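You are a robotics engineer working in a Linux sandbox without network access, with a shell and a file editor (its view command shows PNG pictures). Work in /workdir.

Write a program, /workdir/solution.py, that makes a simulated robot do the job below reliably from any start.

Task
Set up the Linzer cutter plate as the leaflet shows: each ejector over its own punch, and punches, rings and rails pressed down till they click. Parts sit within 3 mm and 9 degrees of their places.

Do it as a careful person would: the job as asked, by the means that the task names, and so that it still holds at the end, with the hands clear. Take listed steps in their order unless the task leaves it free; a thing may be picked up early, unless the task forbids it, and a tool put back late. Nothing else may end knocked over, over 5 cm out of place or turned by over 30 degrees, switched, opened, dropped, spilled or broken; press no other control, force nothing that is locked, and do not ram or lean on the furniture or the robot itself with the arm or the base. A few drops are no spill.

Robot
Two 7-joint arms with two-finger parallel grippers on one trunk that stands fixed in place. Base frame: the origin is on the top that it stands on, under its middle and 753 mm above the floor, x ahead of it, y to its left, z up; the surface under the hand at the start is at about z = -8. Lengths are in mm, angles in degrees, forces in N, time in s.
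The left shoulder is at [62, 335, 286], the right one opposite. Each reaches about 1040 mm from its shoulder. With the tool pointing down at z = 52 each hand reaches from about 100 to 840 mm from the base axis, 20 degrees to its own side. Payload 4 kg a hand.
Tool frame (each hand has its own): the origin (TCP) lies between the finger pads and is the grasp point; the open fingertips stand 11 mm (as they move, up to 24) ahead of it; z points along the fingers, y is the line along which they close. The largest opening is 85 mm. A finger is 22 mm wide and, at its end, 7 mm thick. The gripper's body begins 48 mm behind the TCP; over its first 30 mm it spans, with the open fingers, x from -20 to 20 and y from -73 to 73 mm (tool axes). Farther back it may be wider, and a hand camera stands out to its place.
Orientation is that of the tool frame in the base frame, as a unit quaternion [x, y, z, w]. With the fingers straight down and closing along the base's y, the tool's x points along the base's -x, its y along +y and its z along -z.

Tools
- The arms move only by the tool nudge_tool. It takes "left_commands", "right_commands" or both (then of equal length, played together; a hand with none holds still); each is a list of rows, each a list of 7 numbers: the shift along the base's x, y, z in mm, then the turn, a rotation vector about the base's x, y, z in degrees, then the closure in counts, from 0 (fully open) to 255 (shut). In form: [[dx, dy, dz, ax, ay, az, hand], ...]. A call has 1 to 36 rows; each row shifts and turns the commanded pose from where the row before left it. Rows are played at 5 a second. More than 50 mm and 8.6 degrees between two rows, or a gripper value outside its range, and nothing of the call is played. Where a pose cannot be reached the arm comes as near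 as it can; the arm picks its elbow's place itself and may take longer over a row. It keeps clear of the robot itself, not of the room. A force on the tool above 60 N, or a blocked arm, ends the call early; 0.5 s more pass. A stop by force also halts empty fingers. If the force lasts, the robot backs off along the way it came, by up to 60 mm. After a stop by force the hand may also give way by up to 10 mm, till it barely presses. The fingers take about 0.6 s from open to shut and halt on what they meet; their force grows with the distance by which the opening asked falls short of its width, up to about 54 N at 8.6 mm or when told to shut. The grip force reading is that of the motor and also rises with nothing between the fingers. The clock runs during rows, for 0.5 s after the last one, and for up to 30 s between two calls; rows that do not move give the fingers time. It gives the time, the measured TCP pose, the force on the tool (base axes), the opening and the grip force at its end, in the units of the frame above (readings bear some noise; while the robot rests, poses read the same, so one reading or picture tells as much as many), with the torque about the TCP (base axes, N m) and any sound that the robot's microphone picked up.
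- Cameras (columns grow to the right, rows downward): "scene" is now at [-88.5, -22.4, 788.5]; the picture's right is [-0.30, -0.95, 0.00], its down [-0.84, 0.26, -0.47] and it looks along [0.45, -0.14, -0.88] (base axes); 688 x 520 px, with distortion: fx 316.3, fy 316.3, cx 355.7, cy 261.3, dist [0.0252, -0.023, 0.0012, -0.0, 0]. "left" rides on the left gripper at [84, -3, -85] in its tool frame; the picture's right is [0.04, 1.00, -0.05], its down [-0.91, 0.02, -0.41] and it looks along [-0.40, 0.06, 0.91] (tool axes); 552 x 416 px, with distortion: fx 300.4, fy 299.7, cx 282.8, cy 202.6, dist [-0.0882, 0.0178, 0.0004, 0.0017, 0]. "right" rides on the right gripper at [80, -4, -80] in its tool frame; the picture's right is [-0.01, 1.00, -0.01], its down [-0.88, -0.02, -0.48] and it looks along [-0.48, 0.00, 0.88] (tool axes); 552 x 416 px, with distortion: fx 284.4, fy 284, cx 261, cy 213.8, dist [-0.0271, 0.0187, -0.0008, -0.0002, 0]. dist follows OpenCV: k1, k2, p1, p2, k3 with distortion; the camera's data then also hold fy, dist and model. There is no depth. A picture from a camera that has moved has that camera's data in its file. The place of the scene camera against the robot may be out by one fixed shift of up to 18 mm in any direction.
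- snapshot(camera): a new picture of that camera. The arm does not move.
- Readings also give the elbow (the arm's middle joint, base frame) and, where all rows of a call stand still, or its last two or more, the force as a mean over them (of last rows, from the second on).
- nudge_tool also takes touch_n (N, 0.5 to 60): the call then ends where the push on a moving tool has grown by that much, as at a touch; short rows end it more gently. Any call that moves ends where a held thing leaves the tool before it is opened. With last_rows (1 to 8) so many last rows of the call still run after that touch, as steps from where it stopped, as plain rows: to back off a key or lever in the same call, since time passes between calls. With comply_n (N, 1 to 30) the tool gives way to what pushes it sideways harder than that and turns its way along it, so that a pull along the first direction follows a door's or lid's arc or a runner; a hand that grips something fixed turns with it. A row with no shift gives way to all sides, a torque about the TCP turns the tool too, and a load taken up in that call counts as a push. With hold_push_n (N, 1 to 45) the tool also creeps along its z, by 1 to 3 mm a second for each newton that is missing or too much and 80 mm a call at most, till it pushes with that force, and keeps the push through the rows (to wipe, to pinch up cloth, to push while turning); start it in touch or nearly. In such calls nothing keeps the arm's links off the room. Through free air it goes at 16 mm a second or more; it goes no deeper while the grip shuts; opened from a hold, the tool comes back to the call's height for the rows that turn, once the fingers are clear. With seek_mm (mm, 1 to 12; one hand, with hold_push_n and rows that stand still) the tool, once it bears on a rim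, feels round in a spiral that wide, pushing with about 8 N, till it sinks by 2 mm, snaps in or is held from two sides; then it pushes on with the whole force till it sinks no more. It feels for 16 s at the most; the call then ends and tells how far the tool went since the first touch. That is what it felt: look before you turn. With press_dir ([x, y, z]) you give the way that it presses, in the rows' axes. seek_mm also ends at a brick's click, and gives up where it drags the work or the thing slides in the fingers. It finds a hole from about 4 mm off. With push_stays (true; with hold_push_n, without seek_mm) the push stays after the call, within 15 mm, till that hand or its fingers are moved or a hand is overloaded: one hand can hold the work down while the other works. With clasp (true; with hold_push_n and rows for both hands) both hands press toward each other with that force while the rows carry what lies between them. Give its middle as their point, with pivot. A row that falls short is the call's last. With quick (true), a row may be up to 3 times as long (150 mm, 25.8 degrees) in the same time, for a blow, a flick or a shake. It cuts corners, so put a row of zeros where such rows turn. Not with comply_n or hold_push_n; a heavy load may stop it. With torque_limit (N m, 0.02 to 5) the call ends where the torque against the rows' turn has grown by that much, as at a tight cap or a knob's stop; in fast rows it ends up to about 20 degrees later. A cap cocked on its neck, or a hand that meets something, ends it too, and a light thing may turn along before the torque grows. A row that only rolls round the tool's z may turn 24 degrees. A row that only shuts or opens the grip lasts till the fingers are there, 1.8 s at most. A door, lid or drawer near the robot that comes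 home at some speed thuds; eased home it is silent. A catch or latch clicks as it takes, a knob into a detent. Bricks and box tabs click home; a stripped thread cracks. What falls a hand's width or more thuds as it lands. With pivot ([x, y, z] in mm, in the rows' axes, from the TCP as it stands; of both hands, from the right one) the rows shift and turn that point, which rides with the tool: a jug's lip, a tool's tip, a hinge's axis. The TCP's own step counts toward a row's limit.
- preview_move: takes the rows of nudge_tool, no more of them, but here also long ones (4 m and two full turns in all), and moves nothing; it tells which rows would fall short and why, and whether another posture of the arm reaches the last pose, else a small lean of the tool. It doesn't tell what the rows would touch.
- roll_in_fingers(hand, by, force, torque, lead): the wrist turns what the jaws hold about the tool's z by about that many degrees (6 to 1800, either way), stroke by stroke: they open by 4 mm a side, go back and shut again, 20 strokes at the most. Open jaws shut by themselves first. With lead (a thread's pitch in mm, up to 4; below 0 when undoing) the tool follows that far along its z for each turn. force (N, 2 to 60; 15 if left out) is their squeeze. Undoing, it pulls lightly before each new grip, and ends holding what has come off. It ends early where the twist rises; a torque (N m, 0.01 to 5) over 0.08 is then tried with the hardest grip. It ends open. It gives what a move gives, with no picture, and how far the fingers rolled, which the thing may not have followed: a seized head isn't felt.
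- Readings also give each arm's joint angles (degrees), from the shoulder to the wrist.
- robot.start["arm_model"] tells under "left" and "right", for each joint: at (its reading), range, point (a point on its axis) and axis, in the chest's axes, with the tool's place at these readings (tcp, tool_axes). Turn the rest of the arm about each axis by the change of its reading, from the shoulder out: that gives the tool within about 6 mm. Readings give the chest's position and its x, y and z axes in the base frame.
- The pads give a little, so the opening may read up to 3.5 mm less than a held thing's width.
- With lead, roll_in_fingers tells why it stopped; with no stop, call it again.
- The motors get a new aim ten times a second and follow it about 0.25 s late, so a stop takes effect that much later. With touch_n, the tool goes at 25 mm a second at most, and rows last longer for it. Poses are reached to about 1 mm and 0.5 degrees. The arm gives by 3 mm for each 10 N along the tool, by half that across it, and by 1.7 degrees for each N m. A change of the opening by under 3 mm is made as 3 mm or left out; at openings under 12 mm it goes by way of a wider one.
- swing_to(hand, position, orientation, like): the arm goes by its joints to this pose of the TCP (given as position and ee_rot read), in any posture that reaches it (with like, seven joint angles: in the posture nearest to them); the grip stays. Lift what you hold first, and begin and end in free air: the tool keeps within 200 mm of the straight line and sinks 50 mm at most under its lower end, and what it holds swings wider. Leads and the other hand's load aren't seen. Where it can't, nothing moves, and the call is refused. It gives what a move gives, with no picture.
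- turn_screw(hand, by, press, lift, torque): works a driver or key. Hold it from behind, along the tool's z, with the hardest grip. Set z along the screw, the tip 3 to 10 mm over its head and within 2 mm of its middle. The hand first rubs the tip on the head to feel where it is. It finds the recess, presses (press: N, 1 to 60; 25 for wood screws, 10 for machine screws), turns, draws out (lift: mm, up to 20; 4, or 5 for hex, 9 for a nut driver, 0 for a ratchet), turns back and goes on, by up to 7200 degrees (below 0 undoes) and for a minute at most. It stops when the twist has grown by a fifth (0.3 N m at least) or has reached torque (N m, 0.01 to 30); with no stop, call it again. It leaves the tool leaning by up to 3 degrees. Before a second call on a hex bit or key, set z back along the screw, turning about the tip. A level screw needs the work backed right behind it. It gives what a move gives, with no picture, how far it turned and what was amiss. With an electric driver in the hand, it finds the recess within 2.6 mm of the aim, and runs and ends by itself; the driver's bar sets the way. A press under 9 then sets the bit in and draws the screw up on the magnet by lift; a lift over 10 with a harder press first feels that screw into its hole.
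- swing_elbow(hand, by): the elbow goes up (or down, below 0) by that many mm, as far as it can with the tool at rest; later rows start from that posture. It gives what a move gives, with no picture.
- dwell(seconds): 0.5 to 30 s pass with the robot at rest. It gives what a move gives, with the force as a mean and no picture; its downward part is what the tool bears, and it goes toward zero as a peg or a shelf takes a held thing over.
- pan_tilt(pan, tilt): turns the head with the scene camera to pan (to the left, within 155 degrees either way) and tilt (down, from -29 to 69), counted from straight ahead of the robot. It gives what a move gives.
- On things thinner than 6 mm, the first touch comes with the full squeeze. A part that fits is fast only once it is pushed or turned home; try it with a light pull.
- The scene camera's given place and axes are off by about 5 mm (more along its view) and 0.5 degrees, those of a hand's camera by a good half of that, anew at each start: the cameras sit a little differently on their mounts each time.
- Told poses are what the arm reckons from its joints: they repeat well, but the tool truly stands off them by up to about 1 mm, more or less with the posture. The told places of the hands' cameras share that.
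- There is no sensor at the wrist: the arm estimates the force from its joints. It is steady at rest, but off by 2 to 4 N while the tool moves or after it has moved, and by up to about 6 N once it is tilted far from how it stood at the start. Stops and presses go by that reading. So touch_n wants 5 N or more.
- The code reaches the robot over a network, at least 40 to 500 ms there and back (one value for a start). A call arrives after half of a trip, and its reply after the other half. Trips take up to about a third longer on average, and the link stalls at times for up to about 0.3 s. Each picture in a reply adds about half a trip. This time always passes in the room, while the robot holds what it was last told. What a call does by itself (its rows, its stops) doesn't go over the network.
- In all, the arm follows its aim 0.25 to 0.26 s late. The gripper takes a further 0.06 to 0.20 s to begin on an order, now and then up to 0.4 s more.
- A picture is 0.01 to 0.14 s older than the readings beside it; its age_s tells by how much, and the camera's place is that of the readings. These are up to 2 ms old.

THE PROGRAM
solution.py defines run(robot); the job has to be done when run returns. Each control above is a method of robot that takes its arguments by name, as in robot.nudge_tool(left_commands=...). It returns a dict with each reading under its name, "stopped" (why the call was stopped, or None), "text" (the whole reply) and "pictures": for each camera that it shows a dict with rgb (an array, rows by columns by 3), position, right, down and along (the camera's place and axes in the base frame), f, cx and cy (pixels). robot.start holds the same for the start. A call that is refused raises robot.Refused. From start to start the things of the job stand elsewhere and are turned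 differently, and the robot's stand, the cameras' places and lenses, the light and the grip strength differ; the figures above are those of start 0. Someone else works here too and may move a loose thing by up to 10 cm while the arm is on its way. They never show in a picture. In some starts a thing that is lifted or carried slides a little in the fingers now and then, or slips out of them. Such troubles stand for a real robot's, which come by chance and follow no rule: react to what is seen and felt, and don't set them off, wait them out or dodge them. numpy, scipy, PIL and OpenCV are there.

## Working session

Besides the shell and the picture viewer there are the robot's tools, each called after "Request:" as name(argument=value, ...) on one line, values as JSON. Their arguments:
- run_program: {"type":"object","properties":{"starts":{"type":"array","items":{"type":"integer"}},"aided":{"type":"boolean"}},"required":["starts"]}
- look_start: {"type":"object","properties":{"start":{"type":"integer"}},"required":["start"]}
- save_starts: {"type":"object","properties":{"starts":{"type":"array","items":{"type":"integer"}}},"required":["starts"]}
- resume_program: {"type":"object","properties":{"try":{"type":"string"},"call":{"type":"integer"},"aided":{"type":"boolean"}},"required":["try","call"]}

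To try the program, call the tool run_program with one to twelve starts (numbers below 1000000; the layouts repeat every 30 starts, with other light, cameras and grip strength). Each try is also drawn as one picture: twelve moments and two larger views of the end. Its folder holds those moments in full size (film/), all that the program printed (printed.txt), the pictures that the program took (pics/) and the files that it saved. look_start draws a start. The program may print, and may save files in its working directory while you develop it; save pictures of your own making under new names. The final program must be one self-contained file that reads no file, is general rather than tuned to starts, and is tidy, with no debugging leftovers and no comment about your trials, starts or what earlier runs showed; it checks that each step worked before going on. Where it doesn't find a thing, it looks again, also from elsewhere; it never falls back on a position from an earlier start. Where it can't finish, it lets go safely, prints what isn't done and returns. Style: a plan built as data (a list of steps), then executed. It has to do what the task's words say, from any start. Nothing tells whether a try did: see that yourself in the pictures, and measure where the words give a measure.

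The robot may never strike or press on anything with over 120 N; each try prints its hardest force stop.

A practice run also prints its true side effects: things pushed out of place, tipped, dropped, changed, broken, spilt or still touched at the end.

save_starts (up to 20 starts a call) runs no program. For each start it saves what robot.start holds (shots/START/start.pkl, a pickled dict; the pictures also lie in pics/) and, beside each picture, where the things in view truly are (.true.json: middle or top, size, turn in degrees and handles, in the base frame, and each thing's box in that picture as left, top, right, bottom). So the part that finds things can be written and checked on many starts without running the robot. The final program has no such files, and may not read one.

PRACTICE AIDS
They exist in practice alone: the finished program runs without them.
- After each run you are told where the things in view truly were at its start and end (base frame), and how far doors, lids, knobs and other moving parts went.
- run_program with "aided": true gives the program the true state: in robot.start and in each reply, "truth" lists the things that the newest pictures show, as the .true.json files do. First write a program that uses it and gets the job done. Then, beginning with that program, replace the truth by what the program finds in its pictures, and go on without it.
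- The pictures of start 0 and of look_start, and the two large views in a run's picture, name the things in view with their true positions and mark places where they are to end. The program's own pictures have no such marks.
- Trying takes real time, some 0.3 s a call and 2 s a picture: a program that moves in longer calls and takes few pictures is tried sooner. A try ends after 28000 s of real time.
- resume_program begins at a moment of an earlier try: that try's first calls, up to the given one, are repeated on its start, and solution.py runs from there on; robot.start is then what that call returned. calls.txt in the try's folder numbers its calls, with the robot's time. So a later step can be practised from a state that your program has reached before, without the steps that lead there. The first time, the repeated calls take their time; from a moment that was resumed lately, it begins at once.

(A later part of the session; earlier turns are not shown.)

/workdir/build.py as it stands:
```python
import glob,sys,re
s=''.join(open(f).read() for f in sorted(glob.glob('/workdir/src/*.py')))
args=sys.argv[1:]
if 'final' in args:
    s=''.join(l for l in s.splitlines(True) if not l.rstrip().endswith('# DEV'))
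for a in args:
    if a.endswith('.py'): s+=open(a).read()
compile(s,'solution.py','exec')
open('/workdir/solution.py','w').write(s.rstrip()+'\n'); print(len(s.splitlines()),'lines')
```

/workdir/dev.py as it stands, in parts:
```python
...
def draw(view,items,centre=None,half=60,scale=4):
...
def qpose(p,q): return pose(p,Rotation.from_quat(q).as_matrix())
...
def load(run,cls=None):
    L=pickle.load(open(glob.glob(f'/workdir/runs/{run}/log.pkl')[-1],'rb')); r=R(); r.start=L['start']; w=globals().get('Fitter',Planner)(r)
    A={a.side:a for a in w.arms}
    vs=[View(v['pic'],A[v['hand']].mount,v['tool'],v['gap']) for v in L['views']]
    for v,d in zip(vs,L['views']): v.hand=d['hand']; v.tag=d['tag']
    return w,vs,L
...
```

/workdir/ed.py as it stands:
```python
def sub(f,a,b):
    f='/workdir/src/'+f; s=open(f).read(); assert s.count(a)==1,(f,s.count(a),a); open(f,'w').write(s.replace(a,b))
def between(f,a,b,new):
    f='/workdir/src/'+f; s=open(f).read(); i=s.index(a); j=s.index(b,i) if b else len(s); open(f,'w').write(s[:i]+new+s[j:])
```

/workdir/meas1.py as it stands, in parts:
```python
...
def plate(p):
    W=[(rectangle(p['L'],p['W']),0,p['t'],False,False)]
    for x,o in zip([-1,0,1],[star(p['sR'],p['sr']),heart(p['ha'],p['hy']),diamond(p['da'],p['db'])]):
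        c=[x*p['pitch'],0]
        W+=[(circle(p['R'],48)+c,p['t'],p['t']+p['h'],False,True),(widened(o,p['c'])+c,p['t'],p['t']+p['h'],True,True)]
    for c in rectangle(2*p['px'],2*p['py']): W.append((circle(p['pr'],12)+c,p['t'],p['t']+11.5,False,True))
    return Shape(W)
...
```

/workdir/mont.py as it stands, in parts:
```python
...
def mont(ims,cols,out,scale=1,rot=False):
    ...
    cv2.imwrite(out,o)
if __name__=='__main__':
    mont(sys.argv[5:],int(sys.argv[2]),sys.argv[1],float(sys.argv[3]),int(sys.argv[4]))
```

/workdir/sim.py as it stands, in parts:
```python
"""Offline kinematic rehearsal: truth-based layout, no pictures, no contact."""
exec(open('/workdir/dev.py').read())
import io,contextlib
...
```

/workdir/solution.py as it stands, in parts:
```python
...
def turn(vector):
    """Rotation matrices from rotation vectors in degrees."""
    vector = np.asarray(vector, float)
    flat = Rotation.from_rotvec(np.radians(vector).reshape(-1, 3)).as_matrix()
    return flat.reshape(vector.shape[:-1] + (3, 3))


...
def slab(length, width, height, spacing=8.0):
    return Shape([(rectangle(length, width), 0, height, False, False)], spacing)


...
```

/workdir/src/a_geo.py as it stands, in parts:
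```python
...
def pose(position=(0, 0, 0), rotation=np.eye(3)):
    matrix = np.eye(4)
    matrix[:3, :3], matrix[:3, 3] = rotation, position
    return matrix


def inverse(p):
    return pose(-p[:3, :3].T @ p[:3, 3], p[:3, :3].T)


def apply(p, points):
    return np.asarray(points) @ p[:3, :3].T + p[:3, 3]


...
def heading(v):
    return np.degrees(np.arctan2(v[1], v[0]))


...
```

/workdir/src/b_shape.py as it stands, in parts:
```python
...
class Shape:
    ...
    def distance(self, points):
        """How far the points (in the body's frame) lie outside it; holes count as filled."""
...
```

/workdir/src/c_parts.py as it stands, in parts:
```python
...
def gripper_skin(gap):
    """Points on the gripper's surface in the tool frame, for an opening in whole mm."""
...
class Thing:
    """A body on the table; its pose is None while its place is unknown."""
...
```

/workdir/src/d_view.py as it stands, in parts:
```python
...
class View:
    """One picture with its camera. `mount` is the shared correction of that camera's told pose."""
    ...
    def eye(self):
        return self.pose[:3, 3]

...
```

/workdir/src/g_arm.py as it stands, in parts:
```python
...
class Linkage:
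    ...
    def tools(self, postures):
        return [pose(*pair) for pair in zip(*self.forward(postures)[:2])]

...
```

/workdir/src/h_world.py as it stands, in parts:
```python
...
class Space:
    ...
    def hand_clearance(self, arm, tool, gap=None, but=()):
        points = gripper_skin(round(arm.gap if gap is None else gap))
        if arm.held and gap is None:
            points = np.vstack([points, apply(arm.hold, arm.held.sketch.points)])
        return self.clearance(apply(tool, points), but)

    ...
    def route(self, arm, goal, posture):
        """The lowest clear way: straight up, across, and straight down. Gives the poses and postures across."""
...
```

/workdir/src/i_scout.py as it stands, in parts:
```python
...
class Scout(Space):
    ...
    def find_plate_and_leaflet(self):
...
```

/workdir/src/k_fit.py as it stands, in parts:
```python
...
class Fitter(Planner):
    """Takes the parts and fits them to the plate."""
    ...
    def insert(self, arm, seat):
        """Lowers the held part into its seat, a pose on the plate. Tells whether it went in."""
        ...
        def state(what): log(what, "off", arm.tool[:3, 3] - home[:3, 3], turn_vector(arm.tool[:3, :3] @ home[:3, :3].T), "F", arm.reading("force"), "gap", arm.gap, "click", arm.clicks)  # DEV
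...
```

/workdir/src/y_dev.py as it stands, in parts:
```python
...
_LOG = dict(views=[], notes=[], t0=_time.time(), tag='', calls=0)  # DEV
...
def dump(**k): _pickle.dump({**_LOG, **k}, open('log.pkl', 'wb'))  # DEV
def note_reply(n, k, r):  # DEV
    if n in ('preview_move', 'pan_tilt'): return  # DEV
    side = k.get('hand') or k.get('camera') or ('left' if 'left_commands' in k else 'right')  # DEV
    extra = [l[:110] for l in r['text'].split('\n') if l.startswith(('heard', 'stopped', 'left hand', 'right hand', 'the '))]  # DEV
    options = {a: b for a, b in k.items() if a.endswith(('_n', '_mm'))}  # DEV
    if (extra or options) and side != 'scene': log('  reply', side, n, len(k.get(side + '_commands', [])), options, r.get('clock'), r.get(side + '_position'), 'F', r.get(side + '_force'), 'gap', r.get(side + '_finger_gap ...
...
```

```bash
cd /workdir && cat mont.py; awk '$2>455 && $2<645' runs/027_start370/calls.txt | awk '{printf "%s:%s:%s ",$1,$2,substr($4,1,4)}'; cat > /tmp/a.py <<'EOF'
exec(open('/workdir/dev.py').read())
def pic(run,n):
    f=glob.glob(f'/workdir/runs/{run}/pics/{n:03d}_*.png')[-1]; p=json.load(open(f[:-3]+'json')); p['rgb']=cv2.imread(f)[:,:,::-1]; return p
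def sheet(run,ns,out,cols=4,s=0.7):
    ims=[]
    for n in ns:
        im=cv2.resize(pic(run,n)['rgb'][:,:,::-1].copy(),(int(552*s),int(416*s))); cv2.putText(im,str(n),(5,22),0,0.7,(0,0,255),2); ims.append(im)
    ims+=[ims[0]*0]*(-len(ims)%cols)
    cv2.imwrite(out,np.vstack([np.hstack(ims[i:i+cols]) for i in range(0,len(ims),cols)]))
if __name__=='__main__':
    sheet('027_start370',[221,229,233,252,272,282,285,288,301,307,311,315],'v/a.png')
    sheet('027_start587',[112,116,119,128,138,142,145,159,172,175,179,194,197,201,204,207,211,219,227,231,234,237,264,268],'v/b.png',6,0.55)
EOF
PYTHONPATH=/workdir python3 /tmp/a.py
```

```text
import cv2,numpy as np,sys,pickle
def load(f):
    if f.endswith('.pkl'):
        d=pickle.load(open(f,'rb')); p=list(d['pictures'].values())[0]; return p['rgb'][:,:,::-1].copy()
    return cv2.imread(f)
def mont(ims,cols,out,scale=1,rot=False):
    ims=[load(i) if isinstance(i,str) else i for i in ims]
    if rot: ims=[i[::-1,::-1] for i in ims]
    ims=[cv2.resize(i,None,fx=scale,fy=scale,interpolation=cv2.INTER_CUBIC if scale>1 else cv2.INTER_AREA) for i in ims]
    h=max(i.shape[0] for i in ims); w=max(i.shape[1] for i in ims)
    rows=(len(ims)+cols-1)//cols
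    o=np.zeros((rows*h,cols*w,3),np.uint8)
    for k,i in enumerate(ims): o[k//cols*h:k//cols*h+i.shape[0],k%cols*w:k%cols*w+i.shape[1]]=i
    cv2.imwrite(out,o)
if __name__=='__main__':
    mont(sys.argv[5:],int(sys.argv[2]),sys.argv[1],float(sys.argv[3]),int(sys.argv[4]))
271:457.1:nudg 272:458.0:nudg 273:458.1:snap 274:459.7:nudg 275:459.9:prev 276:461.2:nudg 277:461.3:snap 278:463.1:nudg 279:464.8:nudg 280:464.9:snap 281:466.8:nudg 282:468.4:nudg 283:469.9:nudg 284:470.1:snap 285:471.7:nudg 286:471.9:prev 287:473.1:nudg 288:474.0:nudg 289:475.0:nudg 290:475.9:nudg 291:476.8:nudg 292:478.4:nudg 293:479.5:nudg 294:480.6:nudg 295:481.7:nudg 296:482.7:nudg 297:484.2:nudg 298:485.7:nudg 299:486.8:nudg 300:488.6:nudg 301:490.1:nudg 302:491.2:prev 303:495.7:nudg 304:496.7:nudg 305:498.9:swin 306:501.3:swin 307:503.8:swin 308:506.2:swin 309:508.7:swin 310:509.6:nudg 311:509.8:snap 312:510.1:prev 313:516.0:nudg 314:516.2:snap 315:518.2:prev 316:520.3:nudg 317:520.5:snap 318:521.9:nudg 319:522.9:nudg 320:523.8:nudg 321:524.7:nudg 322:525.6:nudg 323:527.4:nudg 324:529.2:nudg 325:530.7:nudg 326:530.9:prev 327:533.5:nudg 328:533.7:snap 329:535.1:nudg 330:536.0:nudg 331:536.9:nudg 332:537.7:nudg 333:538.6:nudg 334:542.1:nudg 335:543.1:nudg 336:544.8:nudg 337:545.9:nudg 338:546.1:snap 339:547.3:prev 340:554.8:nudg 341:555.7:nudg 342:558.5:swin 343:561.5:swin 344:562.3:nudg 345:562.5:snap 346:562.8:prev 347:567.9:nudg 348:568.1:snap 349:570.1:nudg 350:573.9:swin 351:574.8:nudg 352:574.9:snap 353:576.3:nudg 354:577.4:nudg 355:578.3:nudg 356:579.1:nudg 357:581.2:nudg 358:582.8:nudg 359:584.3:nudg 360:585.2:nudg 361:587.5:swin 362:588.5:nudg 363:590.4:nudg 364:591.9:nudg 365:592.1:prev 366:596.8:nudg 367:596.9:snap 368:597.2:prev 369:601.3:nudg 370:601.5:snap 371:601.8:prev 372:605.8:nudg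 373:606.0:snap 374:609.4:nudg 375:613.5:swin 376:617.4:swin 377:618.3:nudg 378:618.5:snap 379:619.5:nudg 380:622.0:swin 381:624.8:swin 382:627.2:swin 383:630.0:swin 384:630.8:nudg 385:631.0:snap 386:632.7:prev 387:634.4:nudg 388:634.5:snap 389:635.9:nudg 390:637.0:nudg 391:637.9:nudg 392:638.9:nudg 393:640.7:nudg 394:642.3:nudg 395:643.8:nudg 396:644.0:prev Traceback (most recent call last):
  File "/tmp/a.py", line 1, in <module>
    exec(open('/workdir/dev.py').read())
    ~~~~^^^^^^^^^^^^^^^^^^^^^^^^^^^^^^^^
  File "<string>", line 5, in <module>
  File "/workdir/src/a_geo.py", line 13, in <module>
    import cv2
ModuleNotFoundError: No module named 'cv2'
```

View /workdir/v/a.png

```text
read_image /workdir/v/a.png failed: ret.returncode=1, ret.stderr=b'convert: the picture is 1686x4496 pixels; each side may be at most 4096\n'
```

View /workdir/v/b.png

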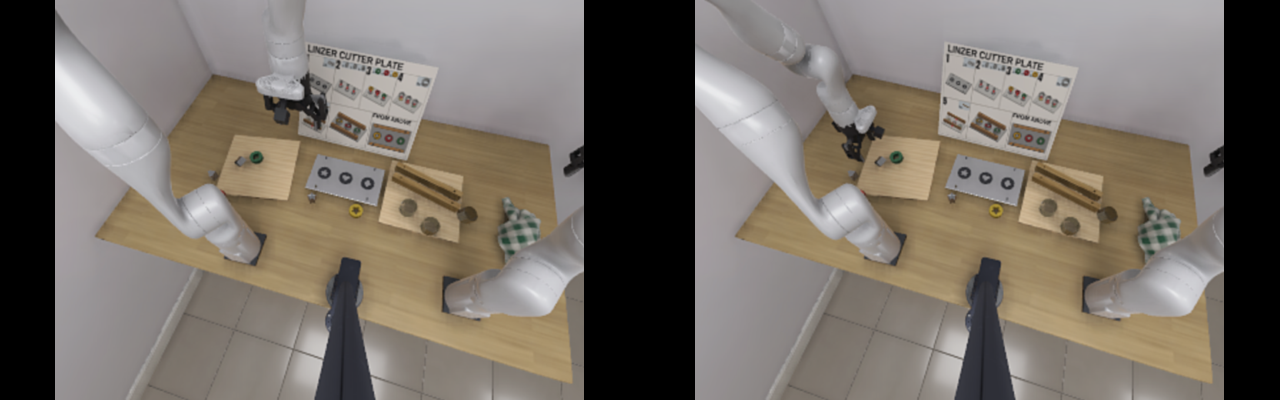

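```bash
cd /workdir && cp /tmp/a.py fp.py && python3 fp.py; grep -n "axes = self.forward(postures)\[3\]\|def move_board" solution.py
```

```text
788:        axes = self.forward(postures)[3]
1268:    def move_board(self, board, at):
```

View /workdir/v/a.png

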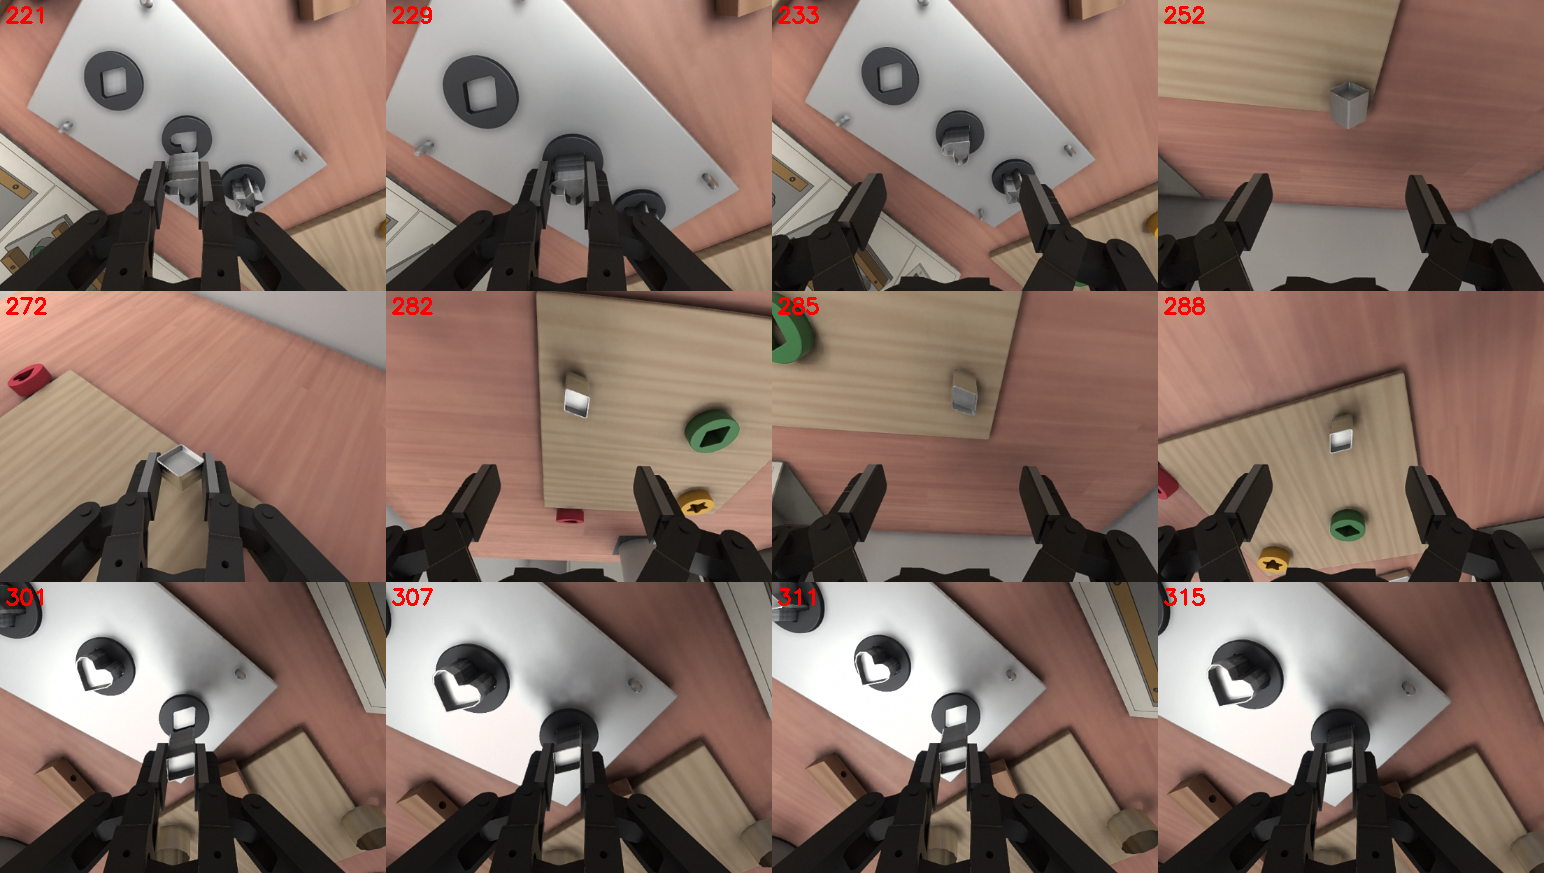

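View /workdir/v/b.png

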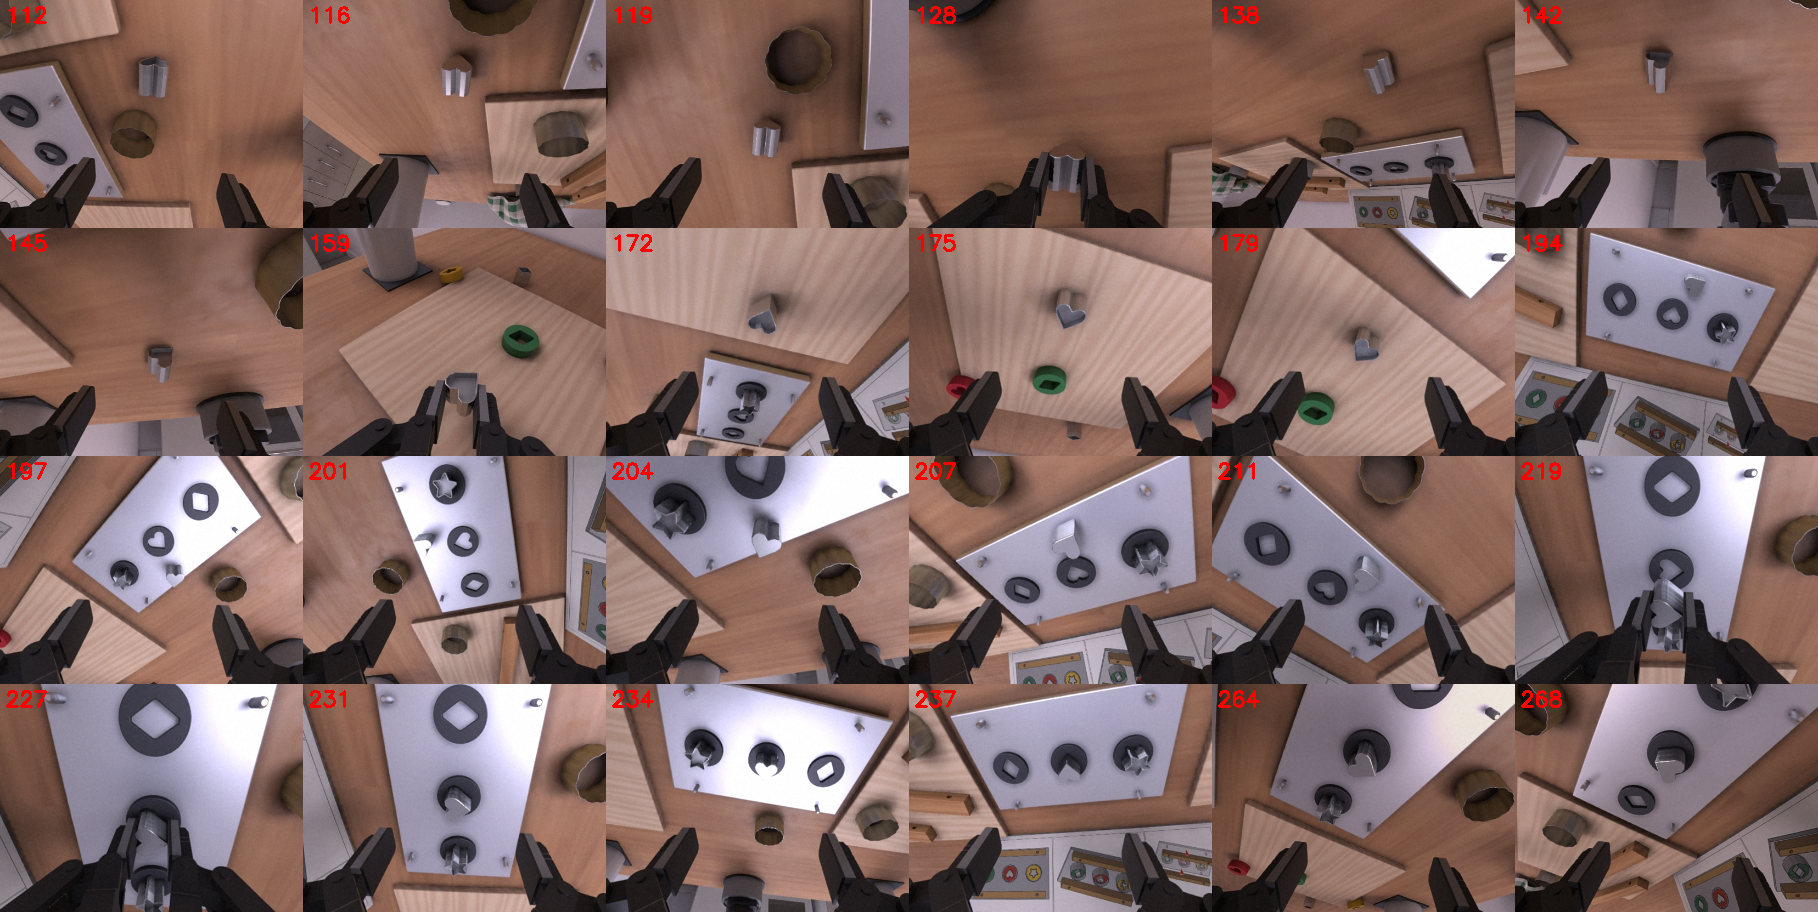

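```bash
cd /workdir && cat > /tmp/b.py <<'EOF'
import sys; sys.path.insert(0,'/workdir')
from fp import *
sheet('027_start370',[319,347,351,354,365,376,383,386,391,406,409,413],'v/a.png',4,0.6)
class Rb:
    start=pickle.load(open('/workdir/shots/10/start.pkl','rb'))
    def snapshot(s,camera): return dict(pictures=dict(scene=pic('027_start370',1)))
w=Fitter(Rb()); w.find_plate_and_leaflet()
print(w.plate.middle,heading(w.plate.pose[:3,0]),w.scale,w.leaflet.middle,heading(w.leaflet.pose[:3,0]))
v=View(pic('027_start370',1),np.eye(4))
cv2.imwrite('v/b.png',draw(v,[(w.plate.shape,w.plate.pose),(w.leaflet.shape,w.leaflet.pose)],w.leaflet.middle-[60,0,0],150,3))
EOF
python3 /tmp/b.py
```

```text
[386.06  34.84   2.17] -82.72219548692087 1.0236565842701528 [636.1    6.01 134.3 ] -94.72219548687056
```

View /workdir/v/a.png

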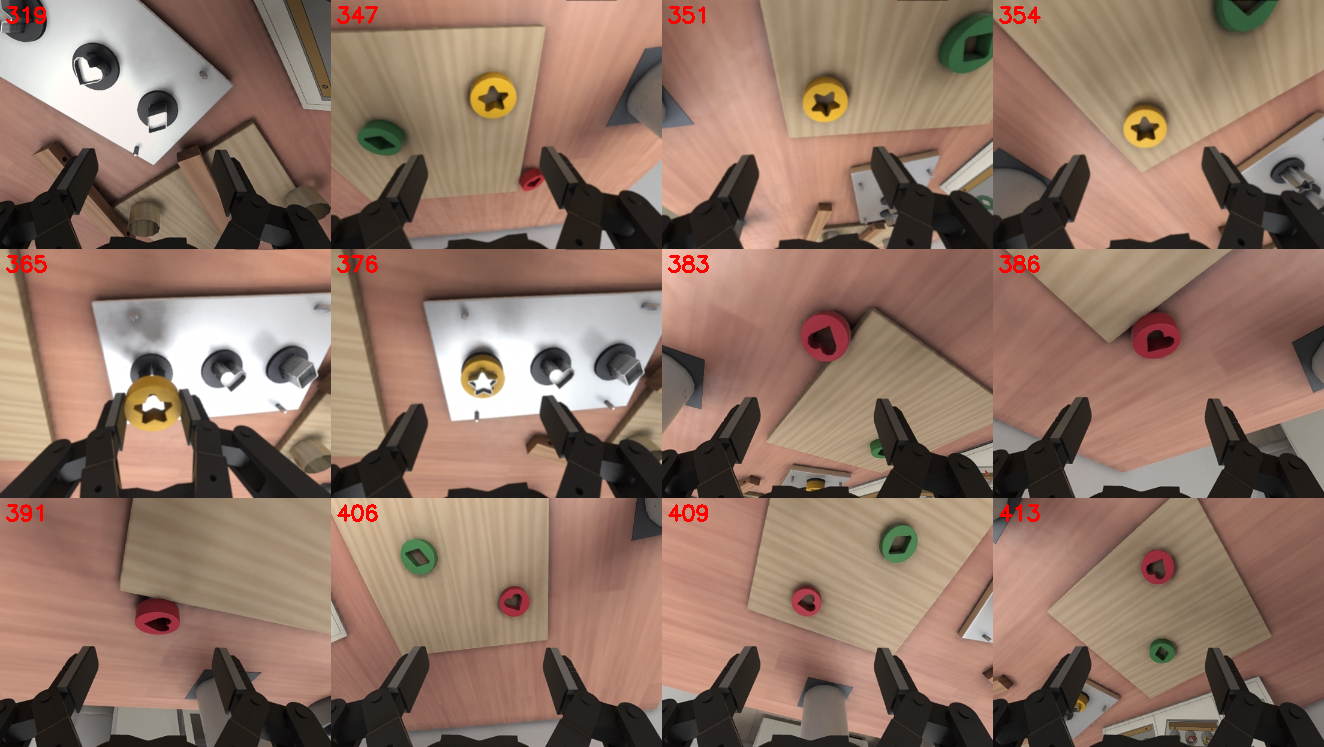

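View /workdir/v/b.png

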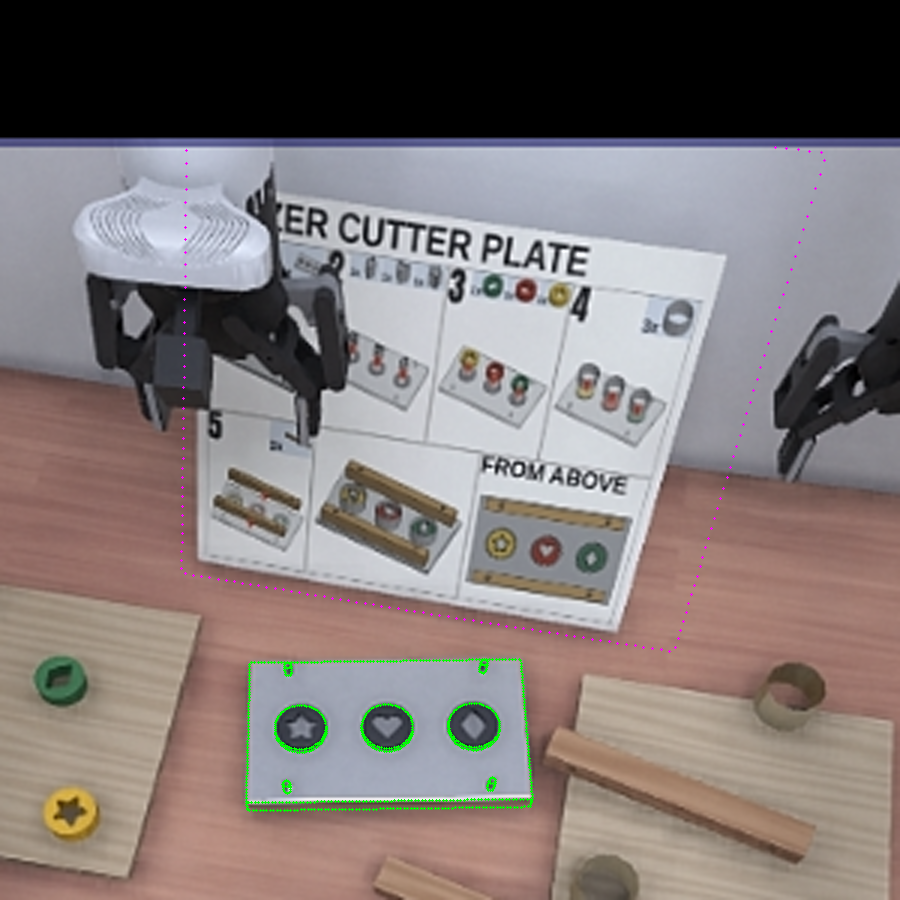

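```bash
cd /workdir && cp solution.py final_v1.py && cat > /tmp/b.py <<'EOF'
import sys; sys.path.insert(0,'/workdir')
from fp import *
sh=slab(400,290,2)
def lf(m,a): return pose(m,turn(Z*a)@turn(54*X))
ims=[]
for n in (319,351,354,383):
    v=View(pic('027_start370',n),np.eye(4)); print(n,v.eye,v.pose[:3,2])
    ims.append(draw(v,[(sh,lf([625,42,125],-95)),(sh,lf([629,223,125],-103))],None,scale=3))
for n in (347,365,376,386): v=View(pic('027_start370',n),np.eye(4)); print(n,v.eye,v.pose[:3,2])
mont(ims,2,'v/a.png',0.45)
EOF
python3 /tmp/b.py
python3 - <<'EOF'
from ed import *
sub('y_dev.py',"def note_reply(n, k, r):  # DEV\n","def note_reply(n, k, r):  # DEV\n    if n != 'preview_move': _LOG.setdefault('trace', []).append(dict(n=n, k=k, v=len(_LOG['views']), **{a: b for a, b in r.items() if a not in ('pictures', 'truth')}))  # DEV\n")
EOF
echo '{"until":4}' > cfg.json; python3 build.py; grep -n "DEV" src/h_world.py src/i_scout.py | cut -c1-260
```

```text
319 [457.2  27.1 188.7] [-0.34 -0.36 -0.87]
351 [262.5 389.2 159.2] [ 0.   -0.67 -0.74]
354 [312.9 367.2 169.6] [-0.23 -0.43 -0.87]
383 [182.8 546.9 151.3] [ 0.31 -0.59 -0.75]
347 [274.3 222.3 159.1] [-0.    0.67 -0.74]
365 [455.  134.1 168.2] [-0.49 -0.12 -0.86]
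376 [457.3 133.3 172.5] [-0.5  -0.12 -0.86]
386 [273.4 424.  152.1] [-0.5   0.45 -0.75]
2073 lines
src/h_world.py:102:            if rise in (50, 190) and not bulge: _LOG[rise] = ("limbs", self.limbs_clear(arm, sweep), round(self.limb_clearance(arm, sweep, self.posts)), "margin", round(needed), [round(self.hand_clearance(arm, tool)) for tool in path[::3]]) 
src/h_world.py:103:        log("blocked", arm.side, start[:3, 3].round(), goal[:3, 3].round(), arm.posture.round(), posture.round(), _LOG[50], _LOG[190])  # DEV
src/h_world.py:132:                log("detour")  # DEV
src/h_world.py:149:            log("travel", arm.side, goal[:3, 3], len(path), posture.round(), (arm.posture - posture).round(), abs(arm.posture - led[-1]).max().round())  # DEV
src/h_world.py:151:            log("travel by joints", arm.side, goal[:3, 3], len(path), arm.posture.round(), posture.round(), None if led is None else (led[-1].round(), self.limbs_clear(arm, led)))  # DEV
src/i_scout.py:90:            log("calib", arm.side, start[:3, 3], round(self.scale, 4), arm.mount[:3, 3], turn_vector(arm.mount[:3, :3]), round(Match(shape, views, start).share, 2))  # DEV
src/i_scout.py:101:        log("plate", round(match.share, 2), round(match.length), match.middle - self.plate.middle, turn_vector(at[:3, :3] @ self.plate.pose[:3, :3].T)[2].round(2))  # DEV
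src/i_scout.py:102:        keep(what="plate", name="plate", pose=at, count=1)  # DEV
src/i_scout.py:165:                log("board", round(was.share, 2), round(best.share, 2), round(best.length), best.middle - was.middle)  # DEV
src/i_scout.py:251:            if match: log("assign", part.name, match.middle.round(), round(match.share, 2), round(credit, 1), [(round(m.share, 2), round(c, 1)) for c, m, p in sorted([o for o in options if norm(o[1].middle - match.middle) > 20], key=lambda o
src/i_scout.py:289:                log("end", part.name, round(at[2, 2], 2), self.hollowness(part, views, at))  # DEV
src/i_scout.py:311:        log("inspect", part.name, arm.side, {one.name: (round(m.share, 2), round(m.merit, 2)) for one, m in matches.items()}, "moved", matches[best].middle - target, [round(Match(best.shape, [v], matches[best].pose).share, 2) for v in views]
src/i_scout.py:312:        keep(what="inspect", name=best.name, pose=matches[best].pose, count=2)  # DEV
```

View /workdir/v/a.png

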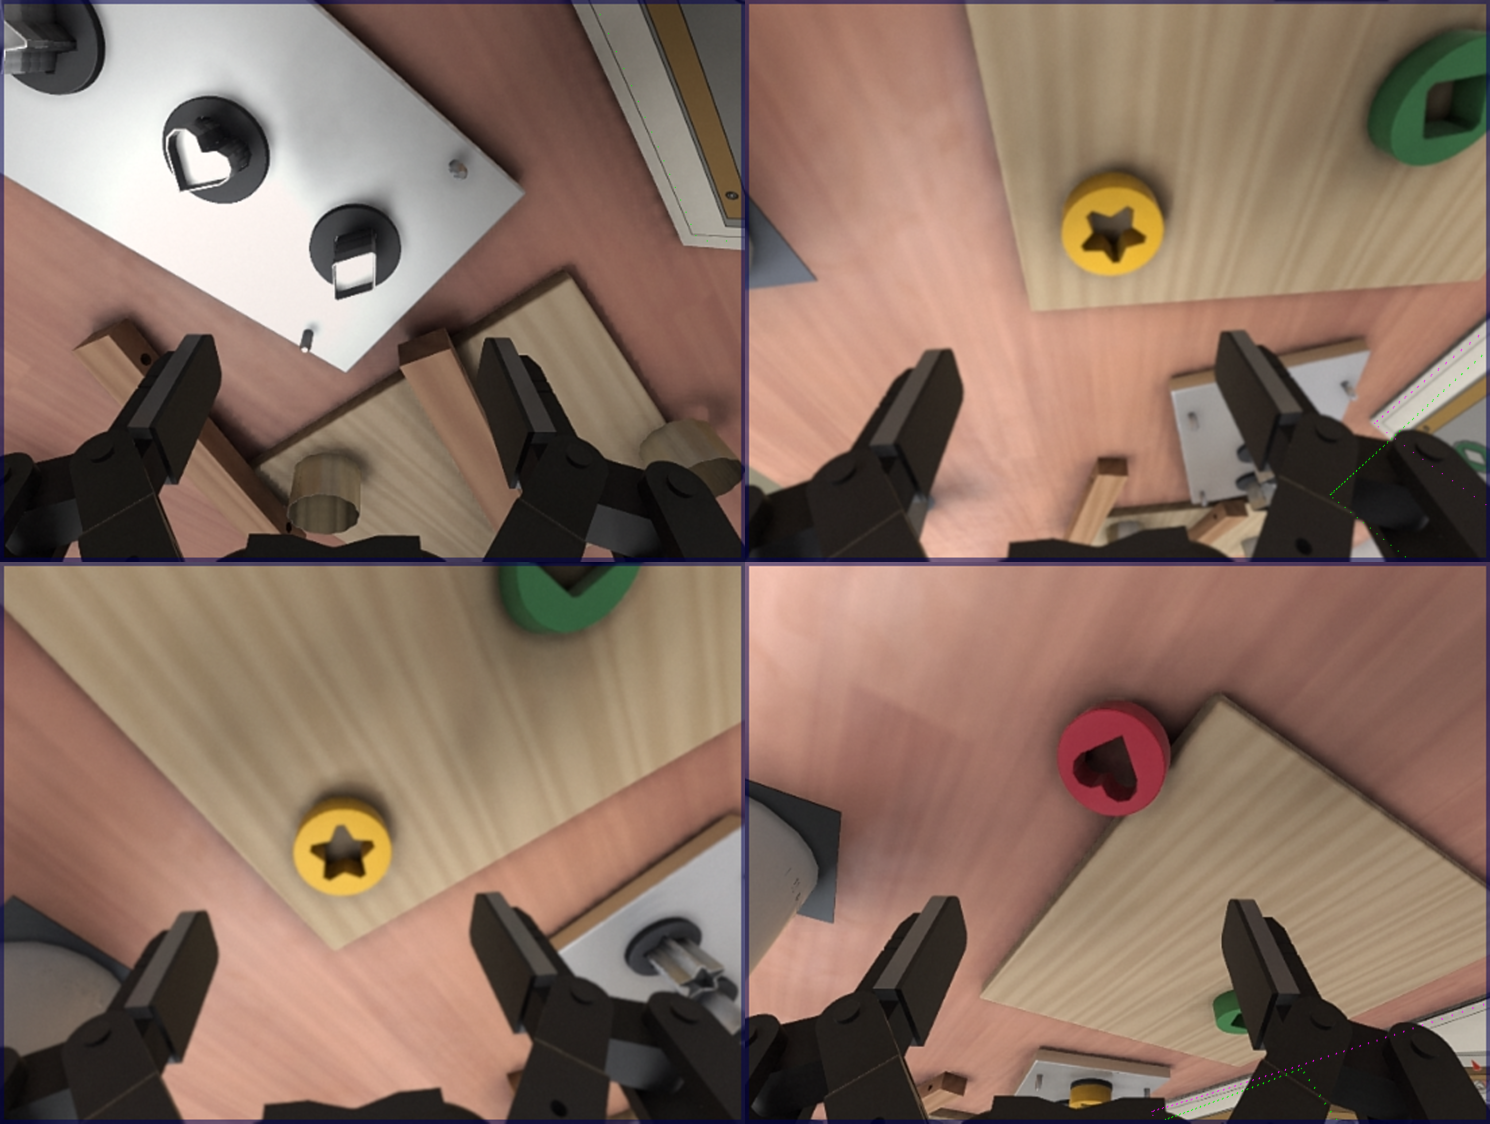

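Request:
run_program(starts=[370,587])

```text
start 370: the program ran to its end; ended at 435 s after 269 calls; force stops 0; side effects: none; picture: runs/028_start370/film.png
truly, at the start (base frame, mm): star ejector middle [268.0, 301.0, 19.0], turned 110.0 degrees; heart ejector middle [217.0, 476.0, 14.0], turned -176.0 degrees; diamond ejector middle [395.0, 338.0, 19.0], turned 59.0 degrees; star punch middle [486.0, 446.0, 26.0], turned 119.0 degrees; fluted ring middle [250.0, -141.0, 26.0], turned -132.0 degrees; heart punch middle [306.0, 498.0, 23.0], turned 48.0 degrees; fluted ring middle [449.0, -290.0, 26.0], turned 167.0 degrees; diamond punch middle [480.0, 478.0, 22.0], turned 68.0 degrees; fluted ring middle [204.0, -362.0, 26.0], turned -142.0 degrees; roller rail middle [347.0, -197.0, 21.0], turned -109.0 degrees; roller rail middle [212.0, -66.0, 18.0], turned 70.0 degrees; ring board middle [322.0, -240.0, 6.0], turned -94.0 degrees; cutter plate middle [387.0, 49.0, 14.0], turned -82.0 degrees; cutter plate leaflet middle [625.0, 42.0, 125.0], turned -95.0 degrees; punch board middle [361.0, 372.0, 6.0], turned -93.0 degrees; green towel middle [268.0, -533.0, 26.0], its own corners [[306.0, -494.0, 3.0], [161.0, -568.0, 27.0], [291.0, -476.0, 1.0], [415.0, -520.0, 5.0]], 16% lying open
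truly, at the end (base frame, mm): star ejector middle [377.0, 124.0, 27.0], turned 62.0 degrees; heart ejector middle [216.0, 476.0, 14.0], turned -177.0 degrees; diamond ejector middle [395.0, 339.0, 19.0], turned 60.0 degrees; star punch middle [377.0, 125.0, 29.0], turned -11.0 degrees; fluted ring middle [250.0, -141.0, 26.0], turned -132.0 degrees; heart punch middle [386.0, 49.0, 29.0], turned -82.0 degrees; fluted ring middle [449.0, -290.0, 26.0], turned 167.0 degrees; diamond punch middle [397.0, -25.0, 29.0], turned -84.0 degrees; fluted ring middle [204.0, -362.0, 26.0], turned -142.0 degrees; roller rail middle [347.0, -197.0, 21.0], turned -109.0 degrees; roller rail middle [212.0, -66.0, 18.0], turned 70.0 degrees; green towel middle [268.0, -533.0, 26.0], its own corners [[306.0, -494.0, 3.0], [161.0, -568.0, 27.0], [291.0, -476.0, 1.0], [415.0, -520.0, 5.0]], 16% lying open; punch board middle [361.0, 372.0, 6.0], turned -92.0 degrees
done 4

start 587: the program ran to its end; ended at 584 s after 346 calls; force stops 0; side effects: none; picture: runs/028_start587/film.png
truly, at the start (base frame, mm): star ejector middle [167.0, 386.0, 11.0], turned -78.0 degrees; heart ejector middle [453.0, 401.0, 16.0], turned -131.0 degrees; diamond ejector middle [341.0, 338.0, 16.0], turned -51.0 degrees; star punch middle [374.0, 220.0, 23.0], turned -104.0 degrees; fluted ring middle [314.0, -162.0, 23.0], turned -180.0 degrees; heart punch middle [214.0, -82.0, 8.0], turned -12.0 degrees; fluted ring middle [247.0, -15.0, 11.0], turned 19.0 degrees; diamond punch middle [260.0, 477.0, 11.0], turned 95.0 degrees; fluted ring middle [314.0, -435.0, 11.0], turned -1.0 degrees; roller rail middle [402.0, -249.0, 18.0], turned 79.0 degrees; roller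 rail middle [459.0, -357.0, 18.0], turned 77.0 degrees; cutter plate leaflet middle [616.0, 19.0, 134.0], turned -89.0 degrees; ring board middle [377.0, -259.0, 3.0], turned -89.0 degrees; cutter plate middle [373.0, 16.0, 11.0], turned -89.0 degrees; punch board middle [323.0, 314.0, 3.0], turned -87.0 degrees
truly, at the end (base frame, mm): star ejector middle [372.0, 91.0, 23.0], turned -89.0 degrees; heart ejector middle [453.0, 401.0, 16.0], turned -131.0 degrees; diamond ejector middle [341.0, 338.0, 16.0], turned -51.0 degrees; star punch middle [371.0, 90.0, 25.0], turned 126.0 degrees; fluted ring middle [314.0, -162.0, 23.0], turned -180.0 degrees; heart punch middle [373.0, 16.0, 25.0], turned -89.0 degrees; fluted ring middle [247.0, -15.0, 11.0], turned 19.0 degrees; diamond punch middle [374.0, -58.0, 25.0], turned 90.0 degrees; fluted ring middle [314.0, -435.0, 11.0], turned -1.0 degrees; roller rail middle [402.0, -249.0, 18.0], turned 79.0 degrees; roller rail middle [459.0, -357.0, 18.0], turned 77.0 degrees; green towel middle [326.0, -568.0, 23.0], its own corners [[361.0, -527.0, 1.0], [222.0, -612.0, 24.0], [345.0, -510.0, -1.0], [472.0, -543.0, 2.0]], 16% lying open; punch board middle [323.0, 314.0, 3.0], turned -87.0 degrees
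Trying again: the diamond punch slipped out.
Trying again: the right hand has no clear way.
Trying again: the right hand has no clear way.
done 4
```

```bash
cd /workdir && grep -n "=====\|travel" runs/028_start370/log.txt | tail -14 | cut -c1-260; grep -n -B6 -A3 "blocked" runs/028_start587/log.txt | cut -c1-330 | head -40; python3 mont.py v/a.png 3 0.8 0 runs/027_start370/film/06*.png runs/027_start370/film/07*.png runs/028_start370/film/11*.png
```

```text
124:[377 v32] travel left [449.88 476.65  78.65] 26 [  -6.   30.   30.  135. -101.   25.  -57.] [-22.  -2. -29.  -1. -13. -14.  14.] 6.0
128:[393 v33] travel left [358.58 457.15  71.7 ] 30 [  35.   64.   33.  102.   18.   67. -143.] [ 2.  2.  3. -1. -3. -0.  3.] 1.0
135:[407 v34] travel left [351.01 448.99  98.03] 17 [-33.  23.   0. 126. -19.  35. -58.] [ 4. -0.  6.  0. -3.  1.  3.] 2.0
136:[412 v35] travel left [350.6  491.47  98.03] 24 [-19.  23.   0. 126.  22.  32.  73.] [-20.   3. -26.  -1.  17.   6. -18.] 2.0
141:[416 v36] travel left [351.89 471.82  93.98] 10 [-26.  23.  -0. 125.  -0.  33.  29.] [-12.   1. -16.  -0.  12.   0. -13.] 1.0
145:[428 v37] travel left [395.77 -24.05  89.46] 17 [ 46.  38.  -0.  95.   0.  47. -19.] [-12.   2. -19.  -0.  16.   1. -14.] 1.0
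158:[445 v40] travel left [396.6  -24.56  83.28] 2 [ 46.  39.  -0.  96.   0.  46. -17.] [-11.   2. -18.  -0.  17.   1. -14.] 0.0
166:[457 v40] ===== star ejector over its punch call 227
168:[465 v40] travel left [371.87 509.9  215.  ] 18 [-30.  13.   0. 110.  -0.  57.   0.] [ 1. -0.  1.  0. -1. -0.  1.] 1.0
169:[465 v40] travel by joints right [300.61 294.63  87.1 ] 44 [-74.  13.  -4. 110.   1.  57.  -1.] [ 68.  63.  -0.  43.  -2.  76. 120.] (array([ 54.,  71., -55.,  41.,  49.,  84., 101.]), True)
170:[480 v41] travel right [254.1  312.11  92.88] 24 [ 68.  68.   0.  31. -11.  87. -60.] [  5.   1.  23.   0. -21.   3.   6.] 2.0
173:[484 v42] travel right [267.52 299.5   81.6 ] 4 [ 72.  60.  -0.  50.   1.  70. -62.] [ 11.   1.  30.   1. -27.   3.  13.] 2.0
177:[496 v43] travel right [376.75 124.27  84.1 ] 9 [ 55.  46.  -0.  80.   0.  54. -94.] [ 21.   4.  40.   1. -34.   7.  25.] 0.0
188:[523 v45] travel right [ 183.23 -668.39  218.64] 33 [-33.  16.  47. 111. -13.  59.  15.] [ 9.  3. 13.  0. -5.  1.  6.] 0.0
205-[577 v54] hold star ejector 0.87 223 [ 0.8  -0.2   0.22] [ 0.02 -0.16  0.31] gap 42.8
206-[577 v54] hold star ejector 0.87 223 [ 0.8  -0.2   0.22] [ 0.02 -0.16  0.31] gap 42.8
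207-[581 v54]   reply right nudge_tool 6 {'touch_n': 9} 526.7 [359.4, 224.1, 37.9] F [0.3, 1.0, 1.9] gap 42.8 []
208-[583 v54]   reply right nudge_tool 4 {'touch_n': 7} 528.2 [359.4, 224.1, 33.2] F [0.0, 0.2, 5.3] gap 42.8 []
209-[586 v54]   reply right nudge_tool 5 {} 530.9 [381.3, 218.3, 54.1] F [-0.7, 2.0, -0.6] gap 55.5 ['right hand out of reach, approached as far as the arm can: row 4 (row 4: joint 4 at its end (1 is at the shoul']
210-[587 v54] grip star ejector tilt 0 seat left cost 0.8 w 42.4 open 56.4 z [-0. -0. -1.] x [-0.71 -0.71  0.01] goal [371.  90.  16.]
211:[588 v54] blocked right [381. 218.  54.] [ 183. -668.  217.] [ 43.  90.   2.   1. -40. 113. -62.] [-70.  13.   0. 110.  -0.  57.   0.] ('limbs', False, -64, 'margin', 14, [10, -3, -3, -30, -41, -34, -11, 26, 40, 38, 0, 5, 40, 40, 40]) ('limbs', False, -67, 'margin', 7, [10, -2, -2, -30, -43, -38, -18, 16, 40, 40, 7, -5, 40, 
212-[588 v54] detour
213:[588 v54] blocked right [381. 218.  54.] [ 520. -312.  314.] [ 43.  90.   2.   1. -40. 113. -62.] [-20.  12.   0. 103. -40.  60. -62.] ('limbs', False, -16, 'margin', 14, [10, -2, -2, -2, 9, 33, 40, 40, 40, 40]) ('limbs', False, -17, 'margin', 7, [10, -2, -1, -3, 18, 39, 40, 40, 40, 40])
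214-[588 v54] TROUBLE the right hand has no clear way
215-[588 v54] grip star ejector tilt 0 seat left cost 1.3 w 42.4 open 56.4 z [-0. -0. -1.] x [ 0.71  0.71 -0.01] goal [371.  90.  16.]
216:[589 v54] blocked right [381. 218.  54.] [ 183. -668.  217.] [ 43.  90.   2.   1. -40. 113. -62.] [-70.  13.   0. 110.  -0.  57.   0.] ('limbs', False, -64, 'margin', 14, [10, -3, -3, -30, -41, -34, -11, 26, 40, 38, 0, 5, 40, 40, 40]) ('limbs', False, -67, 'margin', 7, [10, -2, -2, -30, -43, -38, -18, 16, 40, 40, 7, -5, 40, 
217-[589 v54] detour
218:[589 v54] blocked right [381. 218.  54.] [ 520. -312.  314.] [ 43.  90.   2.   1. -40. 113. -62.] [-20.  12.   0. 103. -40.  60. -62.] ('limbs', False, -16, 'margin', 14, [10, -2, -2, -2, 9, 33, 40, 40, 40, 40]) ('limbs', False, -17, 'margin', 7, [10, -2, -1, -3, 18, 39, 40, 40, 40, 40])
219-[589 v54] TROUBLE the right hand has no clear way
220-[589 v54] grip star ejector tilt 0 seat right cost 1.4 w 42.4 open 56.4 z [-0. -0. -1.] x [ 0.38  0.92 -0.01] goal [371.  90.  16.]
221-[589 v54] travel by joints right [335.49 253.65 102.35] 16 [ 43.  90.   2.   1. -40. 113. -62.] [  59.   46.   -0.   80.  -20.   40. -127.] None
```

View /workdir/v/a.png

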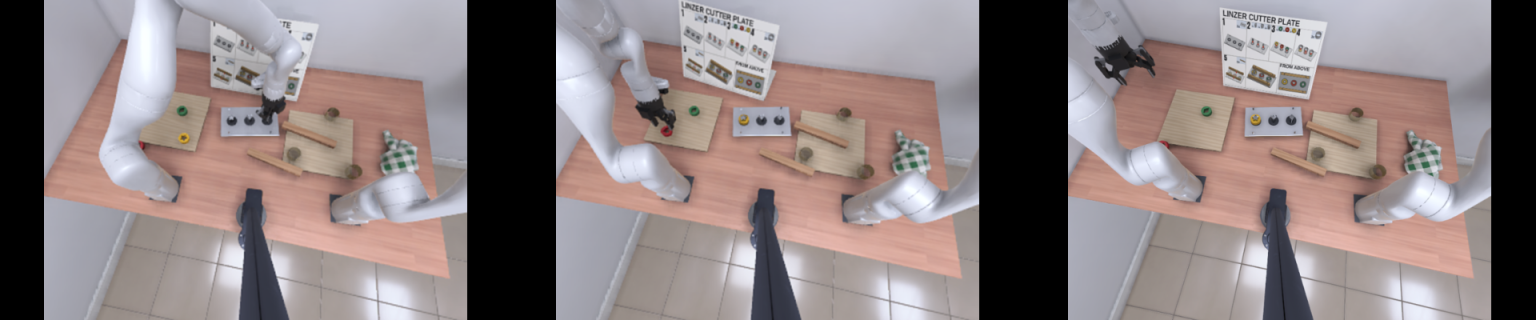

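```bash
cd /workdir && cat > /tmp/b.py <<'EOF'
import sys; sys.path.insert(0,'/workdir')
from fp import *
w=state('028_start370/state0227.pkl'); L=pickle.load(open('runs/028_start370/log.pkl','rb'))
true=Thing('l',slab(400,290,2),pose([625,42,125],turn(Z*-95)@turn(54*X)))
print(w.leaflet.middle,w.floor)
T=L['trace']
for a,b in zip(T,T[1:]):
    if b['v']==40 and b['clock']>a['clock']+1.7:
        side=b['k'].get('hand') or ('left' if 'left_commands' in b['k'] else 'right'); arm=w.arms[side=='right']
        qa,qb=np.array(a[side+'_joint angles']),np.array(b[side+'_joint angles'])
        print(b['n'],side,b['clock'],qb.round(),np.round(b['k'].get('like',0)),b[side+'_position'])
        if b['n']=='swing_to':
            ts=arm.linkage.tools(np.linspace(qa,qb,9))
            print('   model',[round(w.hand_clearance(arm,t,85)) for t in ts],'true',[round(true.shape.distance(apply(inverse(true.pose)@t,gripper_skin(85))).min()) for t in ts])
arm=w.arms[1]
for k,b in enumerate(T):
    if b['v']==40 and b['n']=='swing_to': break
arm.readings.update(T[k-2]); goal=qpose(T[k+5]['right_position'],T[k+5]['right_ee_rot'])
path,sweep=w.route(arm,goal,np.array(T[k+4]['k']['like']))
print([round(w.hand_clearance(arm,t,85)) for t in path]); print(np.array([t[:3,3] for t in path[::4]]).round().T)
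print(b['text'])
EOF
python3 /tmp/b.py
```

```text
[636.55  22.77 138.66] 0.0686809542667649Traceback (most recent call last):
  File "/tmp/b.py", line 8, in <module>
    if b['v']==40 and b['clock']>a['clock']+1.7:
                                 ~^^^^^^^^^
KeyError: 'clock'
```

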